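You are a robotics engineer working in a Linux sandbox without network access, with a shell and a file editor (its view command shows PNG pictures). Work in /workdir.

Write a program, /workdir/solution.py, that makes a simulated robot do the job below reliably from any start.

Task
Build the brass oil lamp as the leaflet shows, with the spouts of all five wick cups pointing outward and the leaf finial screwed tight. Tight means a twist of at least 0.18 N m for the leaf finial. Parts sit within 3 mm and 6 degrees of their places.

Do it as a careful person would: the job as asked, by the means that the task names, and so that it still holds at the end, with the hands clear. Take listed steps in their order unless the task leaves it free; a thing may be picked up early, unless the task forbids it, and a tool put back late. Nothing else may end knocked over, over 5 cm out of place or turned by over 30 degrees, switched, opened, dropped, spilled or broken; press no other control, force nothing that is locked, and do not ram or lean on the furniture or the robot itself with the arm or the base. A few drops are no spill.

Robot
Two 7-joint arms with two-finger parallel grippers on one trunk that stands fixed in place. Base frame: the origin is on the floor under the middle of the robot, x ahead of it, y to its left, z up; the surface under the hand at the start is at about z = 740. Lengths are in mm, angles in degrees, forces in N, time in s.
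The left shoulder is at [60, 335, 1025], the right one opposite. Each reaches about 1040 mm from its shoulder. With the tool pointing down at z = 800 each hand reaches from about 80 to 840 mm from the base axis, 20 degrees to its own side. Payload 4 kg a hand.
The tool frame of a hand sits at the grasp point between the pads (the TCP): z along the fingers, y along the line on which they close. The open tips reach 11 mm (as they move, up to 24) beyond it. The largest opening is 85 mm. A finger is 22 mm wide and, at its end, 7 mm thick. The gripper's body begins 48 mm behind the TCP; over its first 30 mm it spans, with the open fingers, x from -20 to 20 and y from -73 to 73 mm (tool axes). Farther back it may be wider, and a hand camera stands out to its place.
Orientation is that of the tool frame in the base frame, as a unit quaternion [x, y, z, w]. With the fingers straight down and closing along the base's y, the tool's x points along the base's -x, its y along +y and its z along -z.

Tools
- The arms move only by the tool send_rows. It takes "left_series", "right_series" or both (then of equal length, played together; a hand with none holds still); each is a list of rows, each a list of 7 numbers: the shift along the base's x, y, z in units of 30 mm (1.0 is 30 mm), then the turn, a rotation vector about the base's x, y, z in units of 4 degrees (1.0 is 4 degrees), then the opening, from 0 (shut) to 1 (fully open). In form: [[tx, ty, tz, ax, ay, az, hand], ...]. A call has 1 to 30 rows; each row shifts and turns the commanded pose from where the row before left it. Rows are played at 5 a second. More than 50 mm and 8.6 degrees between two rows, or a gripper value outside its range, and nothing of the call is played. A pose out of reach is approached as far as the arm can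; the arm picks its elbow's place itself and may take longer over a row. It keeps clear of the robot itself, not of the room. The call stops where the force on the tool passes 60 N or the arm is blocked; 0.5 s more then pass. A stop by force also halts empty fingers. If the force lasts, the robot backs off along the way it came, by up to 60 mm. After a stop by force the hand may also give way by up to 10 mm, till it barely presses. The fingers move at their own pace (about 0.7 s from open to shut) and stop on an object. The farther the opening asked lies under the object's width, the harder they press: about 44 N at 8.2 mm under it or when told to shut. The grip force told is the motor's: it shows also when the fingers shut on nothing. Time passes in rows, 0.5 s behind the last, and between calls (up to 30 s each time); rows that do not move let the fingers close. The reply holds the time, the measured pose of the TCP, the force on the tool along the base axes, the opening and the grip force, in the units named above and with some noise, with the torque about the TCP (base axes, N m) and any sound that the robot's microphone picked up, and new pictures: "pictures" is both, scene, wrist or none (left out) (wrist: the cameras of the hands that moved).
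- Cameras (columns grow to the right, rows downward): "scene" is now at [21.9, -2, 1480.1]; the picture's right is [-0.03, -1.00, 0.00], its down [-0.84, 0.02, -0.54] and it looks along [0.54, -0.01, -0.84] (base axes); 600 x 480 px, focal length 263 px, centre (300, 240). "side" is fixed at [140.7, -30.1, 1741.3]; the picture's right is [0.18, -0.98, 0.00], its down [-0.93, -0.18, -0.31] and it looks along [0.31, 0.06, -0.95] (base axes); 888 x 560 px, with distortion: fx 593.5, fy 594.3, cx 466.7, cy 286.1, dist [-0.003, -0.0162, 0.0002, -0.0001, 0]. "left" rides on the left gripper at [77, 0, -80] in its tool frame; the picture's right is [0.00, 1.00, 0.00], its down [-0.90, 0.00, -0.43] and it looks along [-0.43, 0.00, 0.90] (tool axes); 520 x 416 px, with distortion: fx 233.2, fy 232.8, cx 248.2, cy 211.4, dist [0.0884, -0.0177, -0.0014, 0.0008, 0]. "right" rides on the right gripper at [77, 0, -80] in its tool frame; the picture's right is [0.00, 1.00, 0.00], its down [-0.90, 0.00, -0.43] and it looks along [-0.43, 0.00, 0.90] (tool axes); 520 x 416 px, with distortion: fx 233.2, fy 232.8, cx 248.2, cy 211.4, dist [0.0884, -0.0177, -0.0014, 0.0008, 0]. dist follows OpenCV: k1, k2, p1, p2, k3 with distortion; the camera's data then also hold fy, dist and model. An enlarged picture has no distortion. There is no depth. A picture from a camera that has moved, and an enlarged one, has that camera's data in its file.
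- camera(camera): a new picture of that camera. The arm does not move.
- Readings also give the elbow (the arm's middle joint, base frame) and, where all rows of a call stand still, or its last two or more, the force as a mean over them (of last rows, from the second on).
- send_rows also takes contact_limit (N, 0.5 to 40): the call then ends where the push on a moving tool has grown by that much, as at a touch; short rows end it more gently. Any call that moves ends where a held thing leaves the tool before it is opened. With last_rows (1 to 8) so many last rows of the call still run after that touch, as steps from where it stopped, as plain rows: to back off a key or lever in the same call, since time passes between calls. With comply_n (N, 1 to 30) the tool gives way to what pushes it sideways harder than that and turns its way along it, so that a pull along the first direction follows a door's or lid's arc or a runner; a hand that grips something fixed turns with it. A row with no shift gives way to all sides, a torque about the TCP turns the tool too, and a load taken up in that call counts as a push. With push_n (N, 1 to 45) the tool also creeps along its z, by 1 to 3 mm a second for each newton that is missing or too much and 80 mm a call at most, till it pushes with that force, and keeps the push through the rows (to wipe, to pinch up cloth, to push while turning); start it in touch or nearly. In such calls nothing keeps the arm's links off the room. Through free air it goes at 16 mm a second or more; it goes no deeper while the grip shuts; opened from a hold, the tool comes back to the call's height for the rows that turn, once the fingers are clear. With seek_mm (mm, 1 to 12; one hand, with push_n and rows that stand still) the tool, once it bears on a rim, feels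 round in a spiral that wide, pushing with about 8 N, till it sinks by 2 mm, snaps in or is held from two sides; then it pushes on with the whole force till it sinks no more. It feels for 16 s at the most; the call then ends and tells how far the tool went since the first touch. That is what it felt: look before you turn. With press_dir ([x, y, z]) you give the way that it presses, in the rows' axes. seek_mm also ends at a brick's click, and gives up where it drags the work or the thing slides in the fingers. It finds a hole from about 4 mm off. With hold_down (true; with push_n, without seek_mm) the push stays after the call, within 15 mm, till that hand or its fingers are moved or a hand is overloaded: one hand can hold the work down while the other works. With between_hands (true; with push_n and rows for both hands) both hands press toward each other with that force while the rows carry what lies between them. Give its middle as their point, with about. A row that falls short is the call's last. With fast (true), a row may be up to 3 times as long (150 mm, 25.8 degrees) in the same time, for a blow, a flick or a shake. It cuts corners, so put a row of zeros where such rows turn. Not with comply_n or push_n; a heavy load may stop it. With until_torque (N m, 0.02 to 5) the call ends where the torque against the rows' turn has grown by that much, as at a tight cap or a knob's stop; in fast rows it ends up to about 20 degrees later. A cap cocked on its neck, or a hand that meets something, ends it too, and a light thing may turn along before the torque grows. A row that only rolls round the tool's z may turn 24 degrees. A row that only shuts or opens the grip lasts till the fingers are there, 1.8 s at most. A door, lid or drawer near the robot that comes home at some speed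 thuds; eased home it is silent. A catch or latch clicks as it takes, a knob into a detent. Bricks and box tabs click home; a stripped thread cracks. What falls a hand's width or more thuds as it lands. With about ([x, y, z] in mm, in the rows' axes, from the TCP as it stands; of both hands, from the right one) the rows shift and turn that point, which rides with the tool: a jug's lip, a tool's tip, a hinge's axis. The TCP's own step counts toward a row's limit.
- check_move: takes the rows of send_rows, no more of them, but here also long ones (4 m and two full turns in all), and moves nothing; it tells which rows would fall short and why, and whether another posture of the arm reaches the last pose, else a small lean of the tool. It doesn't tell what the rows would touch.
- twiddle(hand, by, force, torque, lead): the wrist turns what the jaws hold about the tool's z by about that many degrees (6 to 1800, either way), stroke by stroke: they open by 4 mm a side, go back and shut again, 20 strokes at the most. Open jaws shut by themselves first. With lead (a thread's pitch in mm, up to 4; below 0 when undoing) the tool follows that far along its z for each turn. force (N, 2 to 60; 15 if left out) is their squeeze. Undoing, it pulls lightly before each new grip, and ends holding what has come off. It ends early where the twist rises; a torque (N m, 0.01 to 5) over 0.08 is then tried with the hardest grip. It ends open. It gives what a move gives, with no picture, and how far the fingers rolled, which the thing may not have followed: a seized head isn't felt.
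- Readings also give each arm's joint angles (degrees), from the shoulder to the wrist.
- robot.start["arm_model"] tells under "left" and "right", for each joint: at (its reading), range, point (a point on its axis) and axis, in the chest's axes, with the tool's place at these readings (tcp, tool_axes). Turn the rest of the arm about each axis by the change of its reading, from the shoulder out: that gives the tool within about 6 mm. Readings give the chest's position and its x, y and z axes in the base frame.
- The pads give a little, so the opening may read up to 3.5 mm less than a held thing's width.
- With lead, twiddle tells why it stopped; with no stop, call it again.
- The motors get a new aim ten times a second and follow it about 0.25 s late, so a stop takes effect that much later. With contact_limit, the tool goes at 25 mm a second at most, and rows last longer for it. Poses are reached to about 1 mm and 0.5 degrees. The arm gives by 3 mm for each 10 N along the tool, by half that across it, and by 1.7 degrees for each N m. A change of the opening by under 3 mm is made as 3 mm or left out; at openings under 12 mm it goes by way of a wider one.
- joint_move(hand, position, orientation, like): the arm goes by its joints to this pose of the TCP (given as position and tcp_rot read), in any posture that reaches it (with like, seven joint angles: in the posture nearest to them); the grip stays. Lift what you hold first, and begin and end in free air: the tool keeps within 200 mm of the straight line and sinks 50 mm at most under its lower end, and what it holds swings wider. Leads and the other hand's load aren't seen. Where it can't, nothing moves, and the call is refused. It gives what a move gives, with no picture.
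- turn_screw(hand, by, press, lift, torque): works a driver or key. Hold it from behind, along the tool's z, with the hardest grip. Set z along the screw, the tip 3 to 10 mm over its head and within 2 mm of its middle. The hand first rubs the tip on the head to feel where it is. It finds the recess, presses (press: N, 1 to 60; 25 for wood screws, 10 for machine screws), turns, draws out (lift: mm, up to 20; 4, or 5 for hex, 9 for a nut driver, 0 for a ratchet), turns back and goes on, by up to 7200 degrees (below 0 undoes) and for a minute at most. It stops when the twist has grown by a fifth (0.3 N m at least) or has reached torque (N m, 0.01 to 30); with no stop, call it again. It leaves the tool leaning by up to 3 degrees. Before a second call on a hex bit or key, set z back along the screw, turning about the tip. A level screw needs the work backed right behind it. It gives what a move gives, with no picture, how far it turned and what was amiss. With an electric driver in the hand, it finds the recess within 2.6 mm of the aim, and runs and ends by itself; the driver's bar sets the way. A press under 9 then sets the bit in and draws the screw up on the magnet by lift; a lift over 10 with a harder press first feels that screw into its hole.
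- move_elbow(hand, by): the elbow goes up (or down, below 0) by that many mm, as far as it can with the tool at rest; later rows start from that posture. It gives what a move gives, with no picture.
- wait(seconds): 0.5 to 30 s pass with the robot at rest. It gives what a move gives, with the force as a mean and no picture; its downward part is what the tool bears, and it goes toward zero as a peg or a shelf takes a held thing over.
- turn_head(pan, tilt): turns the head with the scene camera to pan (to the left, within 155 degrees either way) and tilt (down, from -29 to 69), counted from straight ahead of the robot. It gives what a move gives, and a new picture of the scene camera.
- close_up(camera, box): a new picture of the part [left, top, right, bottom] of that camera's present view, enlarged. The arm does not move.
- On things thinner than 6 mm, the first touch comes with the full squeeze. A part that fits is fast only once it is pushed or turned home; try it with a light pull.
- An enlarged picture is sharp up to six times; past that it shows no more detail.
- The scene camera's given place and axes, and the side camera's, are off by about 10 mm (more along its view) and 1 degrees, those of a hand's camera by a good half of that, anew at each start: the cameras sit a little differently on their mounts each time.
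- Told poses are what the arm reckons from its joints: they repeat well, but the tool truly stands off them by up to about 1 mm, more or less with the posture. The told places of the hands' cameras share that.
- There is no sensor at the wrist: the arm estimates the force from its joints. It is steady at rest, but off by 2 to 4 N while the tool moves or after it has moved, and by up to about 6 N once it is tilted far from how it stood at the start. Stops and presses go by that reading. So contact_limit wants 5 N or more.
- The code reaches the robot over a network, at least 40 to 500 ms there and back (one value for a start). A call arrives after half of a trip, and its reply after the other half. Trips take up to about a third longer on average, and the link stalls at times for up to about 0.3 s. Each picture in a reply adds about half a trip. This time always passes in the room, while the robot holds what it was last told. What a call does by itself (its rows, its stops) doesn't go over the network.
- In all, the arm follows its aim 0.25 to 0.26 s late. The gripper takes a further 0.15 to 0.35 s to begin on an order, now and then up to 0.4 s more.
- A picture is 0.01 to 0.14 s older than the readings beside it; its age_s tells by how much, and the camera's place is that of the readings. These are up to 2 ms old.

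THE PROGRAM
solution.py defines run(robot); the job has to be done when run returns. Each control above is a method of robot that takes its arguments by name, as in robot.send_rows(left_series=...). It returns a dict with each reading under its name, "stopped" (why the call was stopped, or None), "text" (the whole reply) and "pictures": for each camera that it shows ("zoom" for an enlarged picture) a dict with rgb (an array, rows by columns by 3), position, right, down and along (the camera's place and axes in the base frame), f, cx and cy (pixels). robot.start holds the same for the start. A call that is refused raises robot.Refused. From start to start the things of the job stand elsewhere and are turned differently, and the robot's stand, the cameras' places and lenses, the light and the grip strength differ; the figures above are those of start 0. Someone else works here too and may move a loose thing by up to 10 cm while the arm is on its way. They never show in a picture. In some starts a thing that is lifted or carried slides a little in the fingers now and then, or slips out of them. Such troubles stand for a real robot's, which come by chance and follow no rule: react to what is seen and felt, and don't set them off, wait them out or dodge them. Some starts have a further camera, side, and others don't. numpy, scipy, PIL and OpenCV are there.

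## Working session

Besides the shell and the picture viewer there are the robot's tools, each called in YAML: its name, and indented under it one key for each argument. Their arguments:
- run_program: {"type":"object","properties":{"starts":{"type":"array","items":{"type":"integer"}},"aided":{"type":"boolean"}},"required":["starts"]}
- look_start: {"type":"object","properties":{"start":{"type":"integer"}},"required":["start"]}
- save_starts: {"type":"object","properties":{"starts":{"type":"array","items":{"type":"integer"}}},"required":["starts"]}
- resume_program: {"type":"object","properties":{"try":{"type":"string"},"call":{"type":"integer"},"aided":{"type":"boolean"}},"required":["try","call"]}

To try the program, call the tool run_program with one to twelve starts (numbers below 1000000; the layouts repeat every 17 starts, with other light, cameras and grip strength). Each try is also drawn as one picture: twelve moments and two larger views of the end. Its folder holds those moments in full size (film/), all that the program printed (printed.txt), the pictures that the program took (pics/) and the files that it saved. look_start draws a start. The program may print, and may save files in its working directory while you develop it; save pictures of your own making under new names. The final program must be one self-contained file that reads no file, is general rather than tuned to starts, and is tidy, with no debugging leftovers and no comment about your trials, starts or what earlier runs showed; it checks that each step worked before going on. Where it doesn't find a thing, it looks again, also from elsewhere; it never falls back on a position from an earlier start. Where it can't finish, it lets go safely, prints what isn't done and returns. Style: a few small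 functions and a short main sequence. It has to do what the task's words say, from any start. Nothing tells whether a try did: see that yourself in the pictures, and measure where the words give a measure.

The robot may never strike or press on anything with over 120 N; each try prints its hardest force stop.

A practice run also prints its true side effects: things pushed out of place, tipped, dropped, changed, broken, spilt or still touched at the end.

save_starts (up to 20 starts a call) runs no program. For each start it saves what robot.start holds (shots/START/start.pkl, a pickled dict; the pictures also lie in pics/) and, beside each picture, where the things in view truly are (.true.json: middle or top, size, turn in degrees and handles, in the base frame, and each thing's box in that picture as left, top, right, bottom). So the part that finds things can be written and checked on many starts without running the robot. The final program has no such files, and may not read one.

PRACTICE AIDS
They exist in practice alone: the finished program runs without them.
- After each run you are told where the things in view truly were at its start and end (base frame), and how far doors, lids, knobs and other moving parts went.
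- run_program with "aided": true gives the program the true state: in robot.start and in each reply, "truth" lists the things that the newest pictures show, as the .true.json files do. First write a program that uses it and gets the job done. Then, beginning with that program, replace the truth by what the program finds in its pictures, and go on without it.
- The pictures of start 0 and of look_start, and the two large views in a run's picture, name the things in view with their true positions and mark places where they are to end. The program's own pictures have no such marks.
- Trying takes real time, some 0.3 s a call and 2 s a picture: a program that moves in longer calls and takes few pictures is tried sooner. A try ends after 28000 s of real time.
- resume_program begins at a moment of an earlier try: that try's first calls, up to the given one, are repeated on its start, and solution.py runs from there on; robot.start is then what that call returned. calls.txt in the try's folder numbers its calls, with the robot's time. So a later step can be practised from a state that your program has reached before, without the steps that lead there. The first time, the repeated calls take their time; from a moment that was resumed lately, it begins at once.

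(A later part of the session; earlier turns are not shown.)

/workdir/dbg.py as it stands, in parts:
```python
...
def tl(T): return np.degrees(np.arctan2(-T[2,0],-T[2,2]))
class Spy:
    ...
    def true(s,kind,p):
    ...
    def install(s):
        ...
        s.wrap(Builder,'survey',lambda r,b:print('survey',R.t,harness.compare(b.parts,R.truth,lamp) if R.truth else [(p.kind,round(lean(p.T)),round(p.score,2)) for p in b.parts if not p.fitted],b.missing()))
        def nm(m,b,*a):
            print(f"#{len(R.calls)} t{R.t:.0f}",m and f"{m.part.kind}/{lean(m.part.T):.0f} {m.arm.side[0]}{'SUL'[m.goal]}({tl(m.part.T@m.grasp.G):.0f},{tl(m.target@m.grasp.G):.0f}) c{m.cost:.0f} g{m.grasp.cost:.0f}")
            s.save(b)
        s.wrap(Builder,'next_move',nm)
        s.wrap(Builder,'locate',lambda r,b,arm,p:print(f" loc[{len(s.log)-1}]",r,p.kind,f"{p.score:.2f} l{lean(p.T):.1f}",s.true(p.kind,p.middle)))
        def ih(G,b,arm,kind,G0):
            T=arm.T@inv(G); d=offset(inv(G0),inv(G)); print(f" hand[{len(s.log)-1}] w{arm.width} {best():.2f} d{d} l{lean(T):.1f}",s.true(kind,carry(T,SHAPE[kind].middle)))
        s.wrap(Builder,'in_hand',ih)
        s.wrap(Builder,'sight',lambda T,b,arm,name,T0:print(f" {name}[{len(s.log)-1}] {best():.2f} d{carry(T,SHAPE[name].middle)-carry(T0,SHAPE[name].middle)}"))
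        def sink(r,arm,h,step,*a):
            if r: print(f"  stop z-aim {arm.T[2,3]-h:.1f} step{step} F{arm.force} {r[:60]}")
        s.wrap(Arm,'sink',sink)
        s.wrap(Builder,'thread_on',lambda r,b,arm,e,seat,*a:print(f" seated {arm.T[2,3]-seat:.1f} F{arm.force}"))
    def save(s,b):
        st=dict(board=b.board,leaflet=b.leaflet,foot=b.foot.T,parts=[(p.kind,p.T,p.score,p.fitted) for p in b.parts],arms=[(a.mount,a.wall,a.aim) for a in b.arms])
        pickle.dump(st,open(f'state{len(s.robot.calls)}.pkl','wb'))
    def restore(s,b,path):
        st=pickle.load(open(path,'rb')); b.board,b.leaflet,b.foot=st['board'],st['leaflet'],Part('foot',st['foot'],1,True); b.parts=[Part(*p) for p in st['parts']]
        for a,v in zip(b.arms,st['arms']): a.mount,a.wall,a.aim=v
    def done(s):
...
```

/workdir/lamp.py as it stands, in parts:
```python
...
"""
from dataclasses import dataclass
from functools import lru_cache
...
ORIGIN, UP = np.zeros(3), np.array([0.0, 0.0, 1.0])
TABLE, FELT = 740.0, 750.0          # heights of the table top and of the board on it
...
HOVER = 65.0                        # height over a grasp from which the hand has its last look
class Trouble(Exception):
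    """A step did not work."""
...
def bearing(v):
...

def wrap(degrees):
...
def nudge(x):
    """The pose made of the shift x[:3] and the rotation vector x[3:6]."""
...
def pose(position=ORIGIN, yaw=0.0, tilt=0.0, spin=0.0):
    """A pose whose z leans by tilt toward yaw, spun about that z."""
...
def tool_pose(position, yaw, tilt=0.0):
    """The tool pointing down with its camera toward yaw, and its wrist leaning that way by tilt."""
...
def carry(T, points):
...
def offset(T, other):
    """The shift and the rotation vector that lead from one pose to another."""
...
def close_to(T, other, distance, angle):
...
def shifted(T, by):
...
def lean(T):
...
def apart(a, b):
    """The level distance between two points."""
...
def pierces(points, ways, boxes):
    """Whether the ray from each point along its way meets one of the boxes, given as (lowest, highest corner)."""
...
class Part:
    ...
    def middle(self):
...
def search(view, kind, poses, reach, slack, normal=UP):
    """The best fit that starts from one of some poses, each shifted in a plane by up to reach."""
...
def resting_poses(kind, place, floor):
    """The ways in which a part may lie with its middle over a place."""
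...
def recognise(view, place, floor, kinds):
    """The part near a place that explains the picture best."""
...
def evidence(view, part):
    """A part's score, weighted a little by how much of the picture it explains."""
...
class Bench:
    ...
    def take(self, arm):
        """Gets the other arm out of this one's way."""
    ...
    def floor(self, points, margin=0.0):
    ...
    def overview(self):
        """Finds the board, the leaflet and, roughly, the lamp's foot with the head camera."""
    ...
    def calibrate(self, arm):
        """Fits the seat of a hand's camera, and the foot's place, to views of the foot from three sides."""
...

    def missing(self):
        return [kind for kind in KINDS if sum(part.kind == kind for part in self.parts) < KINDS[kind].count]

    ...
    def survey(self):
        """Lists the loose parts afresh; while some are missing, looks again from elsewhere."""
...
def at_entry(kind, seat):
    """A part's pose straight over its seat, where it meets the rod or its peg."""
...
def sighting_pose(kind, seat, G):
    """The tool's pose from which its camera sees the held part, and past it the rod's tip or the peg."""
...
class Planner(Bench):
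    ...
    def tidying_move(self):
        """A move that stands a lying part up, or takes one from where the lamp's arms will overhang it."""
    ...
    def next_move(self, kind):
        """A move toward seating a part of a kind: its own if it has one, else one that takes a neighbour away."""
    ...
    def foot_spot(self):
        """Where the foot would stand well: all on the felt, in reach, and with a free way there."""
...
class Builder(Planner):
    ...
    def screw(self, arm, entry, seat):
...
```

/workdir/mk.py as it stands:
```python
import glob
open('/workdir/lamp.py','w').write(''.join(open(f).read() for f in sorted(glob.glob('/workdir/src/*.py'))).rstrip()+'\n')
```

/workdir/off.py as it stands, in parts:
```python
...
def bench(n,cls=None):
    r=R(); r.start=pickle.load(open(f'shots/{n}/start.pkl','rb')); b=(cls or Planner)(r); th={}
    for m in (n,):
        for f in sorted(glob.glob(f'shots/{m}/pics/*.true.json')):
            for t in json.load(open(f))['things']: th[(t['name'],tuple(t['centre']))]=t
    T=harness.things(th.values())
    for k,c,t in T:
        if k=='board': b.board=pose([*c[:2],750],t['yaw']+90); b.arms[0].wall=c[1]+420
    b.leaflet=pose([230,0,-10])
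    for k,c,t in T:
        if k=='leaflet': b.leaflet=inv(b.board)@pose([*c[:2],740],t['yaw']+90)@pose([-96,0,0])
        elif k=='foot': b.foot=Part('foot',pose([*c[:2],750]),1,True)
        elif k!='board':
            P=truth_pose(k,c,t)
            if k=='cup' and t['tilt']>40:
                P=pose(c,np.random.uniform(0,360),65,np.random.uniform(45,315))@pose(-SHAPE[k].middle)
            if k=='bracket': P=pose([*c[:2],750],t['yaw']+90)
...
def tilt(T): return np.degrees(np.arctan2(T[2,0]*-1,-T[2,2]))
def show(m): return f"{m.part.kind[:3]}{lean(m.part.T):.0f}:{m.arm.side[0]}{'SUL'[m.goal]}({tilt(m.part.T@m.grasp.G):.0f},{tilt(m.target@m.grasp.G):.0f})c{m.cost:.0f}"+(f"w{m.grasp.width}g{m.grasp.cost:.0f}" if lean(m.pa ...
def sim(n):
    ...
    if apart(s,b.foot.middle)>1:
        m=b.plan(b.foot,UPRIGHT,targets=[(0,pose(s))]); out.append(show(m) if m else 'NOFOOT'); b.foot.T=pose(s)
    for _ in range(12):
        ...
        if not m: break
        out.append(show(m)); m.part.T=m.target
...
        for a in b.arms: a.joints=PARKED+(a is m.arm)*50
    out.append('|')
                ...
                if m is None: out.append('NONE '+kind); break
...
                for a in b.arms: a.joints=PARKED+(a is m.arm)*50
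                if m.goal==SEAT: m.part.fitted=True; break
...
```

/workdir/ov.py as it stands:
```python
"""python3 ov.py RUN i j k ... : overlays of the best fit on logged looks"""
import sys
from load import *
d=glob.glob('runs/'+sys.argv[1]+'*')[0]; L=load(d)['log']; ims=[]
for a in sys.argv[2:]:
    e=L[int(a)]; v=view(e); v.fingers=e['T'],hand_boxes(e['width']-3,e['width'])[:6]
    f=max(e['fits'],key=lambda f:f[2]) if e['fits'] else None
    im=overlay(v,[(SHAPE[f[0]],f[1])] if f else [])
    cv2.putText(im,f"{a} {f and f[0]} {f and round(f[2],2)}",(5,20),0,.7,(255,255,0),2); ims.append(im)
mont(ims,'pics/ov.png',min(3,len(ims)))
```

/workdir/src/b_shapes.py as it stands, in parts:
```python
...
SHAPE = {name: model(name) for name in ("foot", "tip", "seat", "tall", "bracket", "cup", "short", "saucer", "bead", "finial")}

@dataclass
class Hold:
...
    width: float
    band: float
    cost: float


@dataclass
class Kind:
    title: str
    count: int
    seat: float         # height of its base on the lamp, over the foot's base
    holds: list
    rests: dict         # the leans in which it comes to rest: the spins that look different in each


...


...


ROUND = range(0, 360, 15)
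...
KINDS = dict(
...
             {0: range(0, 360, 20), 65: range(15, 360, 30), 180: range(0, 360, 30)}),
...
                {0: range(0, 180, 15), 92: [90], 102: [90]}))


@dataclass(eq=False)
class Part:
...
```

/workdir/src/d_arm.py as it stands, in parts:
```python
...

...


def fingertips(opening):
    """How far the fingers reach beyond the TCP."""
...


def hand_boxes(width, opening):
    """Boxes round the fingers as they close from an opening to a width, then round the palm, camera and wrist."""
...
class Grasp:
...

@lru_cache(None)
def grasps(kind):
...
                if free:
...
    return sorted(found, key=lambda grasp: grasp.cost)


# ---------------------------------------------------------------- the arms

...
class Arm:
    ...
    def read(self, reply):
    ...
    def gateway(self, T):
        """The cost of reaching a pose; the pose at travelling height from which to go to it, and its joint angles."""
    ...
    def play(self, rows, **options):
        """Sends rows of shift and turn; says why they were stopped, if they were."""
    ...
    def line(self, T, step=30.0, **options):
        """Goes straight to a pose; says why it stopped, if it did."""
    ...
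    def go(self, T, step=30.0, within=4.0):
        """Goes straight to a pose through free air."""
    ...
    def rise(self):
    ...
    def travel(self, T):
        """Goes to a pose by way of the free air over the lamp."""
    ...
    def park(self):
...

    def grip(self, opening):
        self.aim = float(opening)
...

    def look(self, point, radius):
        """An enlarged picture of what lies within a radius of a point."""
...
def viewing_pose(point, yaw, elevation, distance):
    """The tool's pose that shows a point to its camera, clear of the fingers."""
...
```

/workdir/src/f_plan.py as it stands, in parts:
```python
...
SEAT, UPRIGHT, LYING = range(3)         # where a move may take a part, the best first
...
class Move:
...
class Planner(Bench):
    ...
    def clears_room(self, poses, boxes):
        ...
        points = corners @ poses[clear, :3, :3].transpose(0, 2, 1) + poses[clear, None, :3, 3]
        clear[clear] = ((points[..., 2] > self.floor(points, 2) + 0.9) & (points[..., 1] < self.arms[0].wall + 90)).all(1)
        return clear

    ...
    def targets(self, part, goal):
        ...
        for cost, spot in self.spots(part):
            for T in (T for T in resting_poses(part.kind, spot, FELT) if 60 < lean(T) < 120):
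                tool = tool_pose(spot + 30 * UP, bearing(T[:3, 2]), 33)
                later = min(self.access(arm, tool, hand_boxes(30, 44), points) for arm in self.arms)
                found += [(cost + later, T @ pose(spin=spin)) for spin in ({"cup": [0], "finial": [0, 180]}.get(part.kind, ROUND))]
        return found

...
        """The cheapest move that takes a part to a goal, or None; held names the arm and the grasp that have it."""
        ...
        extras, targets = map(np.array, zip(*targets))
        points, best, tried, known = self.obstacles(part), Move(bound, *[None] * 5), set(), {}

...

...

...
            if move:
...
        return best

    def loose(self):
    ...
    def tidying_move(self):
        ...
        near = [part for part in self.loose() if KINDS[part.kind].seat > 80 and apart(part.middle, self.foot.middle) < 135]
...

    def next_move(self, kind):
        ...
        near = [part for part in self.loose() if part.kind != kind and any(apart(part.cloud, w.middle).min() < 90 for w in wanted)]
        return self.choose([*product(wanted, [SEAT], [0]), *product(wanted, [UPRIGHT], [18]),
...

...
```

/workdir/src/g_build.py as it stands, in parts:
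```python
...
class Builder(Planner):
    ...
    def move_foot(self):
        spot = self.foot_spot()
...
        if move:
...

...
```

```bash
cd /workdir; python3 - <<'E'
s=open('src/b_shapes.py').read()
a=s.index('@dataclass\nclass Kind'); b=s.index('@dataclass(eq=False)')
s=s[:a]+'''@dataclass
class Hold:
    frames: list        # in the part's frame; the fingers close along y, on a band that runs along z
    width: float
    band: float
    cost: float


@dataclass
class Kind:
    title: str
    count: int
    seat: float         # height of its base on the lamp, over the foot's base
    holds: list
    rests: dict         # the leans in which it comes to rest: the spins that look different in each


def across(sides, width, low, high, cost=0, x=0):
    return Hold([pose([x, 0, (low + high) / 2], side) for side in sides], width, high - low, cost)


def lengthwise(height, band):
    return Hold([pose(height / 2 * UP, side) @ nudge([0, 0, 0, 90, 0, 0]) for side in (0, 180)], height, band, 5)


ROUND = range(0, 360, 15)
CUP_HOLDS = [across([a, -a, 180 + a, 180 - a], 42, 25, 28, a / 20) for a in (1, 10, 20, 30, 40)]
KINDS = dict(
    foot=Kind("lamp foot", 0, 0, [across(ROUND, 8, 165, 180)], {0: [0]}),
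    tall=Kind("tall baluster", 1, 30, [across(ROUND, 35, 19, 29), lengthwise(50, 16)], {0: [0], 90: [0], 180: [0]}),
    bracket=Kind("five-armed bracket", 1, 80, [across(ROUND, 27, 10, 20)], {0: range(0, 72, 4)}),
    cup=Kind("wick cup", 5, 85, CUP_HOLDS + [across([90, 270], 51, 25, 28, 8, x=4.5)],
             {0: range(0, 360, 20), 65: range(15, 360, 30), 180: range(0, 360, 30)}),
    short=Kind("short baluster", 1, 100, [across(ROUND, 27, 20, 29), lengthwise(40, 14)], {0: [0], 92: [0], 180: [0]}),
    saucer=Kind("drip saucer", 1, 140, [across(ROUND, 24, 12, 26)], {0: [0], 18: [0]}),
    bead=Kind("fluted bead", 1, 166, [across(ROUND, 27, 4, 12)], {0: [0], 35: [0], 90: [0], 145: [0], 180: [0]}),
    finial=Kind("leaf finial", 1, 182, [across([0, 180], 5, 30, 44), across([90, 270], 30, 31, 35, 1),
                                        across(ROUND, 26, 1, 9, 1), lengthwise(56, 2)],
                {0: range(0, 180, 15), 92: [90], 102: [90]}))


'''+s[b:]
open('src/b_shapes.py','w').write(s)
s=open('src/d_arm.py').read()
a=s.index('@lru_cache'); b=s.index('# ---------------------------------------------------------------- the arms')
s=s[:a]+'''@lru_cache(None)
def grasps(kind):
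    """The ways to hold a part, the soundest first; a leaf is held by its faces from straight above only."""
    found, cloud = [], SHAPE[kind].cloud[::3]
    for number, hold in enumerate(KINDS[kind].holds):
        band, boxes = np.outer(np.linspace(-0.5, 0.5, 5), hold.band * UP), hand_boxes(hold.width, hold.width + 14)
        for tilt, aside, depth in product(TILTS if hold.width > 6 else [0], (0, -3.5, 3.5, -7, 7), (2, 3.5, 5, 7, 9, 12)):
            G = tool_pose(ORIGIN, 0, tilt) @ pose([aside, 0, depth - fingertips(hold.width)])
            sideways, _, along = carry(inv(G), band).T
            share = np.clip(np.minimum(11 - abs(sideways), fingertips(hold.width) - along) / 5, 0, 1).mean()
            cost = hold.cost + 12 * (1 - share) + abs(aside) / 6 + abs(depth - 9) / 10
            for side, frame in enumerate(hold.frames) if share > 0.35 else ():
                if side == 0 or kind in UNROUND:
                    free = not pierces(carry(inv(frame @ G), cloud), UP, boxes).any()
                if free:
                    found.append(Grasp(cost, frame @ G, hold.width, boxes, (number, side, tilt)))
    return sorted(found, key=lambda grasp: grasp.cost)


'''+s[b:]
s=s.replace('''    width: float
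    family: tuple       # shared by grasps that differ only in where the pads lie

    @property
    def opening(self):
        return self.width + 14

    @property
    def boxes(self):
        return hand_boxes(self.width, self.opening)
''','''    width: float
    boxes: np.ndarray
    family: tuple       # shared by grasps that differ only in where the pads lie

    @property
    def opening(self):
        return self.width + 14
''')
s=s.replace('''def fingertips(''','''TILTS = [0] + [sign * tilt for tilt in (12, 24, 33, 45, 57, 63, 68, 80, 90, 102, 114, 124, 135, 147) for sign in (1, -1)]


def fingertips(''',1)
s='\n\n'+s.lstrip('\n')
open('src/d_arm.py','w').write(s)
s=open('src/b_shapes.py').read()
s=s.replace('ROUND = range(0, 360, 15)\n','ROUND = range(0, 360, 15)\nUNROUND = "bracket", "cup", "finial"\n')
open('src/b_shapes.py','w').write(s)
s=open('src/g_build.py').read().replace('kind in ("bracket", "cup", "finial")','kind in UNROUND')
open('src/g_build.py','w').write(s)
s=open('src/f_plan.py').read()
s=s.replace('self.floor(points, 2) + 1.5','self.floor(points, 2) + 0.9')
s=s.replace('if 85 < lean(T) < 95):','if 60 < lean(T) < 120):')
s=s.replace('([0, 180] if part.kind == "finial" else ROUND)]','({"cup": [0], "finial": [0, 180]}.get(part.kind, ROUND))]')
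s=s.replace('def plan(self, part, goal, targets=None, held=None):','def plan(self, part, goal, bound=60, targets=None, held=None):').replace('Move(60, *','Move(bound, *')
s=s.replace('''    def first_plan(self, options, held=None):
        return next(filter(None, (self.plan(part, goal, held=held) for part, goal in options)), None)
''','''    def choose(self, options, held=None):
        """The best move among options of a part, a goal and a surcharge for the work that it leaves."""
        best, bound = None, 100
        for part, goal, surcharge in options:
            move = bound - surcharge > 12 and self.plan(part, goal, min(bound - surcharge, 60), held=held)
            if move:
                best, bound = move, move.cost + surcharge
        return best
''')
s=s.replace('''        return self.first_plan([*product(dict.fromkeys(near + lying), [UPRIGHT]), *product(lying, [LYING])])''','''        moves = (self.choose([(part, UPRIGHT, 0), (part, LYING, 22)][:1 + (part in lying)]) for part in dict.fromkeys(near + lying))
        return next(filter(None, moves), None)''')
s=s.replace('''self.first_plan([*product(wanted, [SEAT]), *product(wanted, (UPRIGHT, LYING)), *product(near, [UPRIGHT])])''','''self.choose([*product(wanted, [SEAT], [0]), *product(wanted, [UPRIGHT], [18]),
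                            *product(wanted, [LYING], [40]), *product(near, [UPRIGHT], [45])])''')
open('src/f_plan.py','w').write(s)
s=open('src/g_build.py').read().replace('UPRIGHT, [(0, pose(spot))])','UPRIGHT, targets=[(0, pose(spot))])')
open('src/g_build.py','w').write(s)
s=open('off.py').read().replace('UPRIGHT,[(0,pose(s))]','UPRIGHT,targets=[(0,pose(s))]')
s=s.replace("out.append(show(m)); m.part.T=m.target\n        for a","""out.append(show(m)); m.part.T=m.target
        if m.part.kind=='finial' and m.goal==LYING: m.part.T=min((T for T in resting_poses('finial',m.part.middle,FELT) if lean(T)>100),key=lambda T:norm(T[:3,2]-m.target[:3,2]))
        for a""")
s=s.replace('c{m.cost:.0f}"','c{m.cost:.0f}"+(f"w{m.grasp.width}g{m.grasp.cost:.0f}" if lean(m.part.T)>10 else "")')
s=s.replace("out.append(show(m)); m.part.T=m.target\n                for","out+=[show(m)]*bool(m.goal or m.cost>17); m.part.T=m.target\n                for")
s=s.replace("P=pose(c,np.random.uniform(0,360),65,np.random.uniform(0,360))","P=pose(c,np.random.uniform(0,360),65,np.random.uniform(45,315))")
open('off.py','w').write(s)
E
python3 mk.py; time timeout 570 python3 off.py
```

```text
{'foot': 16584, 'tall': 21520, 'bracket': 5324, 'cup': 19140, 'short': 19944, 'saucer': 8832, 'bead': 20208, 'finial': 22232} 14.187116622924805
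L0 foot [30. 60.] foo0:lU(-0,-0)c2 bea0:lU(-0,-0)c9 cup0:lU(-0,-0)c9 cup0:rU(-0,-0)c9 fin103:rU(35,-68)c31w30g8 sho92:lL(-2,-2)c17w27g0 sho92:rU(29,-63)c19w27g0 | 41s
L1 foot [ 30. -20.] foo0:lU(-0,-0)c2 cup65:rU(1,-63)c26w42g6 cup65:rU(-4,-68)c19w42g2 fin101:rL(11,12)c17w26g1 fin102:rU(34,-68)c27w30g6 | bea35:lS(-11,-45)c22w27g3 38s
L2 foot [ 50. -10.] foo0:lU(-0,-0)c2 fin91:rL(-1,-2)c12w26g1 fin102:rU(34,-68)c23w30g6 bea180:lL(-45,45)c36w27g8 bea90:lU(22,-68)c22w27g6 sho92:lU(-47,45)c20w27g1 | 41s
L3 foot [0. 0.] bea0:lU(-12,-12)c10 fin95:lL(-15,-12)c21w26g9 fin102:rU(39,-63)c22w30g6 | 35s
L4 foot [0. 0.] sho0:lU(-12,-12)c7 cup65:rU(1,-63)c16w42g0 fin95:rL(5,2)c24w26g5 fin102:rL(0,0)c14w30g2 fin102:lU(39,-63)c27w30g6 tal90:lL(12,12)c19w35g0 tal90:rU(33,-57)c20w35g0 | 45s
L5 foot [0. 0.] cup65:rU(2,-63)c33w51g16 fin102:rU(-45,57)c23w30g9 | 26s
L6 foot [50.  0.] foo0:lU(-0,-0)c2 tal90:lL(-0,-0)c17w35g0 tal90:rU(33,-57)c16w35g0 fin91:rL(-1,-2)c15w26g1 fin102:rU(34,-68)c30w30g6 | 44s
L7 foot [0. 0.] tal90:rU(-57,33)c13w35g0 fin102:rL(12,2)c13w26g1 fin102:lU(39,-63)c23w30g6 | bea36:lS(8,-24)c25w27g7 35s
L8 foot [-120.   60.] foo0:lU(-12,-12)c4 cup0:lU(-0,-0)c11 cup65:lU(7,-57)c33w42g10 fin103:rU(-70,33)c27w30g5 | 34s
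L9 foot [ 70. -90.] foo0:lU(-0,-0)c3 bea0:lU(-0,-0)c4 sho92:lL(-10,-10)c12w27g0 sho92:lU(35,-57)c13w27g0 tal90:rU(33,-57)c16w35g0 fin102:rU(34,-68)c34w30g6 | cup0:rS(-0,-0)c22 46s
L10 foot [0. 0.] cup65:lU(6,-57)c26w51g8 cup65:rU(8,-57)c26w42g7 fin91:rL(11,12)c11w26g1 fin102:rU(39,-63)c20w30g6 sho92:lU(35,-57)c22w27g0 | 37s
L11 foot [ 50. -70.] foo0:lU(-0,-0)c2 cup65:rL(28,26)c33w51g14 fin101:rU(33,-68)c17w30g6 cup65:rU(40,-24)c17w51g9 tal90:rU(33,-57)c15w35g0 cup65:rU(2,-63)c18w42g2 | cup0:lU(24,24)c6 60s
L12 foot [0. 0.] sho0:lU(-0,-0)c5 fin103:lL(1,-0)c9w26g1 fin102:rU(-57,45)c24w30g6 | 40s
L13 foot [0. 0.] cup65:rU(7,-57)c20w42g2 fin102:rL(-12,-12)c20w26g5 fin102:rU(34,-68)c20w30g6 cup65:rU(19,-45)c19w51g8 | 26s
L14 foot [0. 0.] cup65:lU(19,-45)c31w51g9 fin91:rL(1,2)c21w26g3 fin102:rL(0,0)c12w30g2 fin102:lU(34,-68)c33w30g6 | 31s
L15 foot [0. 0.] sho92:rU(35,-57)c12w27g0 cup65:rU(41,-24)c29w51g9 fin103:rU(40,-63)c27w30g8 | cup0:rU(24,24)c7 36s
L16 foot [0. 0.] bea0:lU(-0,-0)c4 cup65:lU(2,-63)c16w42g1 sho92:lL(-2,-2)c8w27g0 sho92:rU(29,-63)c14w27g0 fin103:rU(40,-63)c27w30g8 | cup0:rU(-0,-0)c4 32s
real	5m42.171s
user	10m50.518s
sys	0m1.097s
```

```bash
cd /workdir
python3 - <<'E'
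s=open('src/a_geometry.py').read()
s=s.replace('from dataclasses import dataclass','from dataclasses import dataclass, replace')
open('src/a_geometry.py','w').write(s)
s=open('src/e_bench.py').read()
s='\n\n'+s.lstrip('\n')
s=s.replace('''    def missing(self):''','''    def find_lamp(self):
        """Looks whether the lamp has been shifted, from a second side if need be."""
        target = carry(self.foot.T, 40 * UP)
        options = [(arm, viewing_pose(target, yaw, 45, 400)) for arm in self.arms for yaw in range(0, 360, 30)]
        for arm, T in sorted(options, key=lambda o: o[0].gateway(o[1])[0] + 5 * o[0].parked)[:6:3]:
            self.take(arm).travel(T)
            rough = search(arm.look(target, 200), "foot", [self.foot.T], 120, (5, 5, 0.5, 0.1, 0.1, 0.01))
            seen = search(arm.look(rough.middle, 125), "foot", [rough.T], 8, (3, 3, 0.5, 0.1, 0.1, 0.01))
            if seen.score > 0.3:
                by = (seen.middle - self.foot.middle) * [1, 1, 0]
                for part in [self.foot] + [part for part in self.parts if part.fitted]:
                    part.T = shifted(part.T, by)
                return

    def missing(self):''')
open('src/e_bench.py','w').write(s)
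s=open('src/c_vision.py').read()
s='\n\n'+s.lstrip('\n')
open('src/c_vision.py','w').write(s)
for f in sorted(__import__('glob').glob('src/*.py')):
    t=open(f).read().strip('\n'); open(f,'w').write(t+'\n')
open('mk.py','w').write('''import glob
open('/workdir/lamp.py','w').write('\\n\\n\\n'.join(open(f).read().strip('\\n') for f in sorted(glob.glob('/workdir/src/*.py')))+'\\n')
''')
E
cat > src/g_build.py <<'E'
# ---------------------------------------------------------------- handling the parts

def spins(kind):
    """Small turns about a part's axis, as far as they can be told apart."""
    return [pose(spin=spin) for spin in (range(-15, 16, 3) if kind in UNROUND else [0])]


def look_at(arm, kind, T, margin):
    shape = SHAPE[kind]
    return arm.look(carry(T, shape.middle), max(shape.radius, shape.height / 2) + margin)


def clasp(arm, T, grasp):
    """Goes down to a tool pose and shuts the fingers on what is there."""
    arm.go(shifted(T, 35 * UP), within=0.8)
    if arm.sink(T[2, 3], 4):
        if arm.T[2, 3] > T[2, 3] + 2.5:
            raise Trouble("the fingers met something on their way down")
        arm.play([[0, 0, 1.5, 0, 0, 0]])
    arm.grip(0)
    if abs(arm.width + 1 - grasp.width) > 4:
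        width = arm.width
        arm.grip(grasp.opening)
        raise Trouble(f"the fingers shut to {width:.0f} mm on a width of {grasp.width} mm")


def in_hand(arm, kind, G):
    """Measures how a part sits in the fingers: the tool's pose in the part's frame."""
    if not arm.holding:
        raise Trouble(f"the {KINDS[kind].title} slipped out of the fingers")
    view = look_at(arm, kind, arm.T @ inv(G), 12)
    for tilts, reach in (([0], 3), (range(-45, 46, 5), 12)):
        poses = [arm.T @ pose(tilt=tilt) @ inv(G) @ spin for tilt in tilts for spin in spins(kind)]
        seen = search(view, kind, poses, reach, (2, 2, 2, 3, 3, 3), view.camera[:3, 2])
        if seen.score > 0.55:
            break
    if seen.score < 0.35:
        raise Trouble(f"the {KINDS[kind].title} does not sit in the fingers as it should")
    return inv(seen.T) @ arm.T


def sight(arm, name, T):
    """Measures where the rod's tip or a peg stands."""
    seen = search(arm.look(carry(T, SHAPE[name].middle), 30), name, [T], 12, (3, 3, 0.5, 0.3, 0.3, 0.01))
    if seen.score < 0.4:
        raise Trouble("the lamp is not where it was")
    return seen.middle


def thread_on(arm, entry, seat):
    """Lowers the held part over the rod or a peg, given the tool's poses at the entry and the seat; says if it got there."""
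    arm.go(shifted(entry, 25 * UP))
    arm.go(shifted(entry, 6 * UP), 10, within=0.7)
    if not (arm.sink(max(entry[2, 3] - 6, seat[2, 3] + 3), 1.2) or arm.sink(seat[2, 3] + 5, 5, 12)):
        arm.sink(seat[2, 3] - 2.5, 1.0, 8)
    return abs(arm.T[2, 3] - seat[2, 3]) < 3


def set_down(arm, T):
    """Lowers the held part to the table at a tool pose; says if it got there."""
    arm.go(shifted(T, 25 * UP), within=1.5)
    if not arm.sink(T[2, 3] + 4, 4):
        arm.sink(T[2, 3] - 1.5, 1.0, 8)
    return arm.T[2, 3] < T[2, 3] + 6


def release(arm, opening):
    arm.grip(opening)
    arm.line(shifted(arm.T, HOVER * UP), 15)


def screw_on(arm, entry, seat):
    raise SystemExit


class Builder(Planner):
    """Carries the moves out and deals with what goes wrong."""

    def locate(self, arm, part):
        """Measures a loose part again from where the hand stands; says whether it lies as was thought."""
        view, floor = look_at(arm, part.kind, part.T, 25), self.floor(part.middle)
        seen = search(view, part.kind, [part.T @ spin for spin in spins(part.kind)], 12, (3, 3, 2, 4, 4, 4))
        other = recognise(view, part.middle, floor, list(KINDS)[1:])
        if evidence(view, other) > 1.15 * evidence(view, seen):
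            seen = other
        if seen.score < 0.45:
            raise Trouble(f"the {KINDS[part.kind].title} is no longer where it was")
        if lean(seen.T) < 6 and abs(seen.T[2, 3] - floor) < 4:
            stood = search(view, seen.kind, [pose([*seen.middle[:2], floor], bearing(seen.T[:3, 0]))], 3, (2, 2, 1, 0.01, 0.01, 2))
            seen = stood if stood.score > 0.9 * seen.score else seen
        as_thought = seen.kind == part.kind and close_to(part.T, seen.T, 6, 10)
        part.kind, part.T, part.score = seen.kind, seen.T, seen.score
        return as_thought

    def seat_seen(self, arm, kind, seat):
        """A seat's pose, put right by the sight of its peg or the rod's tip."""
        if kind == "cup":
            peg = sight(arm, "seat", shifted(seat, -5 * UP))
            return pose([*peg[:2], seat[2, 3]], bearing(peg - self.foot.middle))
        return shifted(seat, (sight(arm, "tip", self.foot.T) - seat[:3, 3]) * [1, 1, 0])

    def deliver(self, move):
        """Takes the held part to its target, or to another if it has slid in the fingers; gives the move as made."""
        arm, part = move.arm, move.part
        for _ in range(4):
            G, target = move.grasp.G, move.target
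            over = sighting_pose(part.kind, target, G) if move.goal == SEAT else shifted(target @ G, HOVER * UP)
            arm.travel(over)
            G = in_hand(arm, part.kind, G)
            if not close_to(inv(G), inv(move.grasp.G), 5, 12):
                options = [(part, goal, 18 * goal) for goal in range(move.goal, LYING + 1)]
                move = self.choose(options, held=(arm, replace(move.grasp, G=G)))
                if move is None:
                    break
                continue
            if move.goal != SEAT:
                arrived = set_down(arm, target @ G)
            else:
                target = self.seat_seen(arm, part.kind, target)
                arrived = (screw_on if part.kind == "finial" else thread_on)(arm, at_entry(part.kind, target) @ G, target @ G)
            if arrived:
                return replace(move, target=target)
            arm.line(shifted(arm.T, UP * (over - arm.T)[2, 3]), 6)
        raise Trouble(f"the {KINDS[part.kind].title} did not get to its place")

    def inspect(self, arm, part):
        """Looks at a seated part; one that is seen to sit wrongly counts as loose again."""
        view = look_at(arm, part.kind, part.T, 20)
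        seen = search(view, part.kind, [part.T @ spin for spin in spins(part.kind)], 8, (2, 2, 1, 2, 2, 3))
        turn = wrap(bearing(seen.T[:3, 0]) - bearing(part.T[:3, 0]))
        wrong = norm(seen.middle - part.middle) > 4 or lean(seen.T) > 7 or (part.kind == "cup" and abs(turn) > 3.5)
        part.fitted = seen.score < 0.55 or not wrong
        part.T = part.T @ pose(spin=turn * (seen.score > 0.45)) if part.fitted else seen.T

    def carry_out(self, move):
        arm, part, grasp = self.take(move.arm), move.part, move.grasp
        arm.grip(grasp.opening)
        arm.travel(shifted(part.T @ grasp.G, HOVER * UP))
        if not self.locate(arm, part):
            return
        clasp(arm, part.T @ grasp.G, grasp)
        picked = arm.T
        try:
            arm.line(shifted(arm.T, HOVER * UP), 15)
            move = self.deliver(replace(move, grasp=replace(grasp, G=inv(part.T) @ picked)))
        except Trouble:
            if arm.holding:
                arm.travel(shifted(picked, HOVER * UP))
                set_down(arm, picked)
            raise
        finally:
            release(arm, grasp.opening)
        part.T = move.target
        (self.inspect if move.goal == SEAT else self.locate)(arm, part)

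    def attempt(self, move):
        """Carries a move out; where it goes wrong, takes stock of the table again."""
        try:
            self.carry_out(move)
        except Trouble as trouble:
            print(f"Looking again, as {trouble}.")
            self.failed.append(move.part.T @ move.grasp.G)
            self.find_lamp()
            self.survey()

    def get_bearings(self):
        for arm in self.arms:
            arm.park()
        for tries_left in (2, 1, 0):
            try:
                self.overview()
                for arm in self.arms:
                    self.calibrate(arm)
                return self.survey()
            except Trouble:
                if not tries_left:
                    raise
                for arm in self.arms:
                    arm.park()

    def centre_foot(self):
        """Shifts the lamp's foot, just over the felt, if it stands badly for the work."""
        spot = self.foot_spot()
        move = apart(spot, self.foot.middle) > 1 and self.plan(self.foot, UPRIGHT, targets=[(0, pose(spot))])
        if move:
            arm, G = self.take(move.arm), move.grasp.G
            arm.grip(move.grasp.opening)
            arm.travel(shifted(self.foot.T @ G, HOVER * UP))
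            try:
                sight(arm, "tip", self.foot.T)
                clasp(arm, self.foot.T @ G, move.grasp)
                if not (arm.line(shifted(arm.T, 12 * UP), 4) or arm.line(shifted(move.target @ G, 7 * UP), 8)):
                    arm.line(move.target @ G, 2)
                self.foot.T = pose([*(arm.T @ inv(G))[:2, 3], FELT])
            except Trouble as trouble:
                print(f"The foot stays where it is, as {trouble}.")
            release(arm, move.grasp.opening)
            self.find_lamp()

    def lay_out(self):
        for _ in range(16):
            move = self.tidying_move()
            if move is None:
                return
            self.attempt(move)

    def lacking(self, kind):
        return KINDS[kind].count - sum(part.fitted and part.kind == kind for part in self.parts)

    def fit(self, kind):
        """Puts all the parts of a kind on the lamp."""
        for _ in range(8 + 3 * KINDS[kind].count):
            if not self.lacking(kind):
                return
            move = self.next_move(kind)
            if move is None:
                self.survey()
                move = self.next_move(kind)
            if move is None:
                raise Trouble(f"no {KINDS[kind].title} is in sight and within reach")
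            self.attempt(move)
        if self.lacking(kind):
            raise Trouble(f"the {KINDS[kind].title} would not go on")


def run(robot):
    builder = Builder(robot)
    try:
        builder.get_bearings()
        builder.centre_foot()
        builder.lay_out()
        for kind in ("tall", "bracket", "cup", "short", "saucer", "bead", "finial"):
            builder.fit(kind)
        print("The lamp is built.")
    except (Trouble, robot.Refused) as trouble:
        print(f"Stopped, as {trouble}. Not fitted:", ", ".join(KINDS[kind].title for kind in KINDS if builder.lacking(kind)))
    for arm in builder.arms:
        arm.rise()
E
python3 - <<'E'
s=open('/workdir/src/d_arm.py').read()
s=s.replace('''    def grip(self''','''    @property
    def holding(self):
        return self.aim == 0 and self.width > 0.6

    def grip(self''')
open('/workdir/src/d_arm.py','w').write(s)
s=open('/workdir/dbg.py').read()
a=s.index("        def nm("); b=s.index("    def save(")
s=s[:a]+'''        def nm(m,b,*a):
            if m: print(f"#{len(R.calls)} t{R.t:.0f} {m.part.kind}/{lean(m.part.T):.0f} {m.arm.side[0]}{'SUL'[m.goal]}({tl(m.part.T@m.grasp.G):.0f},{tl(m.target@m.grasp.G):.0f}) c{m.cost:.0f} w{m.grasp.width}g{m.grasp.cost:.0f}")
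            s.save(b)
        s.wrap(Builder,'next_move',nm); s.wrap(Builder,'tidying_move',nm)
        s.wrap(Builder,'find_lamp',lambda r,b:print(f" lamp[{len(s.log)-1}] {best():.2f}",b.foot.T[:2,3],s.true('foot',b.foot.middle)))
        s.wrap(Builder,'locate',lambda r,b,arm,p:print(f" loc[{len(s.log)-1}]",r,p.kind,f"{p.score:.2f} l{lean(p.T):.1f}",s.true(p.kind,p.middle)))
        def ins(r,b,arm,p):
            f=max(s.log[-1]['fits'],key=lambda f:f[2]); print(f" insp[{len(s.log)-1}]",p.fitted,f"{f[2]:.2f} d{offset(p.T,f[1])[:3]} l{lean(f[1]):.1f}",f"yaw{wrap(bearing(p.T[:3,0])-bearing(p.T[:3,3]-b.foot.middle)):.1f}"*(p.kind=='cup'))
        s.wrap(Builder,'inspect',ins)
        def ih(G,arm,kind,G0):
            T=arm.T@inv(G); d=offset(inv(G0),inv(G)); print(f" hand[{len(s.log)-1}] w{arm.width} {best():.2f} d{d} l{lean(T):.1f}",s.true(kind,carry(T,SHAPE[kind].middle)))
        s.wrap(lamp,'in_hand',ih)
        s.wrap(lamp,'sight',lambda p,arm,name,T0:print(f" {name}[{len(s.log)-1}] {best():.2f} d{p-carry(T0,SHAPE[name].middle)}"))
        def sink(r,arm,h,step,*a):
            if r and (step>1 or arm.T[2,3]-h>4): print(f"  stop z-aim {arm.T[2,3]-h:.1f} step{step} F{arm.force} {r[:40]}")
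        s.wrap(Arm,'sink',sink)
        s.wrap(lamp,'thread_on',lambda r,arm,e,seat:print(f" seated {r} {arm.T[2,3]-seat[2,3]:.1f} F{arm.force}"))
        s.wrap(lamp,'set_down',lambda r,arm,T:print(f" down {r} {arm.T[2,3]-T[2,3]:.1f} F{arm.force}"))
'''+s[b:]
s=s.replace("foot=b.foot.T,","foot=b.foot.T,failed=b.failed,")
s+='''
def main(robot,state=None,tidy=True,body=None,tail=2500):
    import io,contextlib
    spy=Spy(robot); spy.install(); out=open('full.txt','w',buffering=1)
    with contextlib.redirect_stdout(out):
        try:
            if state is None: lamp.run(spy.robot)
            else:
                b=Builder(spy.robot); spy.restore(b,'/workdir/runs/'+state)
                if body: body(b,spy)
                else:
                    if tidy: b.lay_out()
                    for kind in list(KINDS)[1:]: b.fit(kind)
        except BaseException: print(traceback.format_exc()[-500:])
        finally: spy.done()
    out.close(); print(open('full.txt').read()[-tail:])
'''
open('/workdir/dbg.py','w').write(s)
E
python3 mk.py; cat > solution.py <<'E'
import sys; sys.path.insert(0,'/workdir')
from dbg import *
def body(b,spy):
    b.lay_out()
def run(robot): main(robot,'013_start12/state59.pkl',body=body)
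E
```

```text
(no output)
```

resume_program:
  try: "013_start12"
  call: 59
  aided: true

```text
start 12: the program ran to its end; ended at 898 s after 305 calls; force stops 0; side effects: none; picture: runs/016_start12/film.png
truly, at the start (base frame, mm): oil lamp foot middle [487.0, 53.0, 847.0], turned 99.0 degrees; tall baluster middle [328.0, 154.0, 775.0], turned -11.0 degrees; five-armed bracket middle [523.0, 237.0, 760.0], turned 111.0 degrees; short baluster middle [587.0, 104.0, 770.0], turned -14.0 degrees; copper drip saucer middle [582.0, -90.0, 763.0], turned 174.0 degrees; fluted bead middle [503.0, 377.0, 758.0], turned -95.0 degrees; spouted wick cup middle [291.0, -81.0, 755.0], turned -73.0 degrees; spouted wick cup middle [354.0, -258.0, 765.0], turned 134.0 degrees; spouted wick cup middle [429.0, -316.0, 765.0], turned -5.0 degrees; spouted wick cup middle [554.0, -233.0, 765.0], turned -138.0 degrees; spouted wick cup middle [348.0, 350.0, 765.0], turned 139.0 degrees; leaf finial middle [423.0, -56.0, 759.0], turned -32.0 degrees; red felt board middle [451.0, 69.0, 745.0], turned -87.0 degrees; leaflet middle [816.0, 69.0, 873.0], turned -97.0 degrees
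truly, at the end (base frame, mm): oil lamp foot middle [487.0, 53.0, 847.0], turned 99.0 degrees; tall baluster middle [328.0, 154.0, 775.0], turned -11.0 degrees; five-armed bracket middle [523.0, 237.0, 760.0], turned 111.0 degrees; short baluster middle [370.0, -146.0, 770.0], turned -15.0 degrees; copper drip saucer middle [582.0, -90.0, 763.0], turned 174.0 degrees; fluted bead middle [503.0, 377.0, 758.0], turned -95.0 degrees; spouted wick cup middle [291.0, -81.0, 755.0], turned -73.0 degrees; spouted wick cup middle [354.0, -258.0, 765.0], turned 134.0 degrees; spouted wick cup middle [429.0, -316.0, 765.0], turned -5.0 degrees; spouted wick cup middle [554.0, -233.0, 765.0], turned -138.0 degrees; spouted wick cup middle [348.0, 350.0, 765.0], turned 139.0 degrees; leaf finial middle [475.0, -158.0, 759.0], turned -149.0 degrees; red felt board middle [451.0, 69.0, 745.0], turned -87.0 degrees; leaflet middle [816.0, 69.0, 873.0], turned -97.0 degrees
 True finial 0.71 l102.3 err[-0.8  0.7  1.2] t102 y14.0
 hand[53] w25.8 0.77 d[-0.4  0.   0.2  2.8 -0.2 -0.5] l101.9 err[-0.4  0.7  0.2] t102 y-150.0
 down True 0.6 F[-1.8 -1.3  2.5]
 loc[54] False finial 0.78 l102.4 err[-0.1  0.3  1.2] t102 y-150.0
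#167 t527 finial/102 rL(0,0) c11 w26g2
 loc[55] False finial 0.66 l102.4 err[-0.1 -0.2 -1. ] t102 y-150.0
#172 t549 finial/102 rU(39,-63) c25 w30g10
 loc[56] False finial 0.60 l102.1 err[-1.   1.   0.7] t102 y-150.0
#177 t562 finial/102 rL(0,0) c11 w26g2
 loc[57] True finial 0.66 l102.4 err[ 0.  -0.4 -1.1] t102 y-150.0
 hand[58] w23.9 0.66 d[  0.5  -1.4  -2.  -10.2  -2.   -1.7] l104.2 err[-1.1 -0.9 -0.7] t102 y-179.0
 down True 1.0 F[-2.1 -1.3  6.7]
 loc[59] False finial 0.74 l102.0 err[-0.3  0.9  1.2] t102 y180.0
#196 t605 finial/102 rL(-0,0) c10 w26g2
 loc[60] True finial 0.79 l102.2 err[-0.  -0.   1.2] t102 y180.0
 hand[61] w25.8 0.76 d[-0.3  0.6  0.1  3.9  0.1 -1. ] l102.1 err[-0.5  0.1  1.1] t102 y-149.0
 down True 0.7 F[-2.1 -1.5  4.6]
 loc[62] False finial 0.78 l100.8 err[-0.2  0.3  0.6] t101 y-151.0
#215 t654 finial/101 rL(-1,0) c11 w26g2
 loc[63] False finial 0.66 l101.0 err[-0.2 -0.2 -1.6] t101 y-151.0
#220 t676 finial/101 rL(1,0) c9 w26g1
 loc[64] False finial 0.77 l100.8 err[-0.4  0.1  0.4] t101 y-151.0
#225 t698 finial/101 rL(-1,0) c11 w26g2
 loc[65] True finial 0.66 l100.9 err[-0.3 -0.1 -2.1] t101 y-151.0
 hand[66] w23.9 0.68 d[  0.2  -0.5  -2.3 -10.   -2.3  -2. ] l104.3 err[-0.9 -0.8 -0.2] t103 y-178.0
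 down True 0.4 F[-0.1 -1.7  4.1]
 loc[67] False finial 0.73 l99.6 err[ 0.2  0.9 -0.4] t101 y179.0
#246 t749 finial/100 rL(2,-0) c10 w26g2
 loc[68] True finial 0.78 l100.9 err[ 0.   0.8 -0. ] t101 y179.0
 hand[69] w24.3 0.75 d[ 0.6  0.1  0.   0.9 -0.4 -0.2] l101.7 err[0.8 0.1 0. ] t102 y-149.0
 down True 0.7 F[-1.  -2.6  5. ]
 loc[70] False finial 0.79 l100.7 err[-0.2  0.4  0.4] t101 y-149.0
#265 t798 finial/101 rL(-1,0) c11 w26g2
 loc[71] True finial 0.66 l101.6 err[-0.  -0.4 -1.7] t101 y-149.0
 hand[72] w23.9 0.67 d[ 0.6 -0.5 -1.1 -9.8 -1.1 -1.8] l103.2 err[-1.3 -0.6 -0.3] t101 y-179.0
 down True 0.3 F[ 0.5 -2.6  7. ]
 loc[73] False finial 0.76 l99.8 err[-0.4  1.2  0.1] t101 y-180.0
#286 t849 finial/100 rL(2,0) c9 w26g2
 loc[74] True finial 0.76 l100.5 err[-0.8  0.5  0.5] t101 y-180.0
 hand[75] w25.8 0.77 d[-0.1 -0.  -0.2 -2.  -0.1  1. ] l101.7 err[-0.3  0.6  0.7] t102 y-151.0
 down True 1.1 F[-0.9 -2.1  6.5]
 loc[76] False finial 0.79 l100.9 err[-0.   0.1  0.4] t101 y-149.0
end t 897.7 real 745
```

```bash
cd /workdir; head -c 2600 runs/016_start12/full.txt; python3 ov.py 016 54 55 56 57 58 59
```

```text
#2 t157 short/1 lU(-1,-0) c6 w27g0
 loc[0] True short 0.74 l0.0 err[0.1 1.3 0.6] t0 y-14.0
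 hand[1] w25.8 0.76 d[-0.3 -1.1 -0.3 -0.2 -0.2 -0. ] l0.3 err[0.7 1.2 0.3] t0 y-15.0
 down True 0.6 F[-0.2 -1.5  3.9]
 loc[2] True short 0.75 l0.0 err[0.5 1.4 0.5] t0 y-15.0
#21 t202 finial/103 lL(1,-0) c9 w26g1
 loc[3] True finial 0.66 l103.5 err[ 1.7  2.2 -1.3] t102 y-32.0
 hand[4] w25.5 0.69 d[ 1.   0.  -0.2  1.9 -1.2  0.2] l103.1 err[ 1.   1.9 -0.9] t101 y-2.0
 down True -1.0 F[-0.9 -0.1  0.1]
 loc[5] True finial 0.70 l100.6 err[ 0.4  1.3 -0.2] t101 y-2.0
#41 t250 finial/101 lL(-1,-0) c11 w26g1
 loc[6] True finial 0.70 l100.3 err[ 0.4  1.5 -0.1] t101 y-2.0
 hand[7] w23.9 0.67 d[-0.3 -0.9  0.9 17.2  0.6  3.8] l101.3 err[ 1.   1.6 -0.1] t103 y23.0
 down True -0.4 F[1.8 0.  2.6]
Looking again, as the leaf finial did not get to its place.
 lamp[9] 0.76 [487.4  54. ] err[0.4 1.  0. ] t0 y99.0
survey 382.9 tall/0:0.71 bracket/0:0.66 short/0:0.77 saucer/0:0.85 bead/0:0.83 cup/0:0.83 cup/0:0.82 cup/0:0.82 cup/0:0.82 cup/0:0.81 finial/101:0.74 []
#109 t383 finial/101 rL(1,-0) c11 w26g2
 loc[46] True finial 0.71 l101.1 err[-1.   1.   0.5] t101 y-2.0
 hand[47] w24.3 0.70 d[ 0.1 -0.6  0.4 -2.6 -2.8  0.8] l98.9 err[-0.5  0.8  1. ] t99 y44.0
 down True 1.4 F[ 0.3 -2.5  6.7]
 loc[48] False finial 0.72 l102.4 err[-0.3  1.8  1.1] t102 y44.0
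#128 t437 finial/102 rL(-0,-0) c13 w26g2
 loc[49] True finial 0.71 l102.4 err[-0.6  1.6  1. ] t102 y44.0
 hand[50] w24.3 0.70 d[-0.2  0.6 -0.2 -1.6 -0.4  1. ] l101.7 err[0.4 0.6 0.3] t102 y13.0
 down True 0.9 F[-1.1 -1.7  7.1]
 loc[51] False finial 0.74 l102.5 err[-0.2  1.2  0.8] t102 y14.0
#148 t480 finial/103 rL(-1,0) c12 w26g1
 loc[52] True finial 0.71 l102.3 err[-0.8  0.7  1.2] t102 y14.0
 hand[53] w25.8 0.77 d[-0.4  0.   0.2  2.8 -0.2 -0.5] l101.9 err[-0.4  0.7  0.2] t102 y-150.0
 down True 0.6 F[-1.8 -1.3  2.5]
 loc[54] False finial 0.78 l102.4 err[-0.1  0.3  1.2] t102 y-150.0
#167 t527 finial/102 rL(0,0) c11 w26g2
 loc[55] False finial 0.66 l102.4 err[-0.1 -0.2 -1. ] t102 y-150.0
#172 t549 finial/102 rU(39,-63) c25 w30g10
 loc[56] False finial 0.60 l102.1 err[-1.   1.   0.7] t102 y-150.0
#177 t562 finial/102 rL(0,0) c11 w26g2
 loc[57] True finial 0.66 l102.4 err[ 0.  -0.4 -1.1] t102 y-150.0
 hand[58] w23.9 0.66 d[  0.5  -1.4  -2.  -10.2  -2.   -1.7] l104.2 err[-1.1 -0.9 -0.7] t102 y-179.0
 down True 1.0 F[-2.1 -1.3  6.7]
 loc[59] False finial 0.74 l102.0 err[-0.3  0.9  1.2] t102 y180.0
#196 t605 finial/102 rL(-0,0) c10 w26g2
 loc[60] True finial 0.79 l102.2 err[-0.  -0.   1.2] t102 y180.0
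 hand[61] w25.8 0.76 d[-0.3  0.6  0.1  3.9  0.
```

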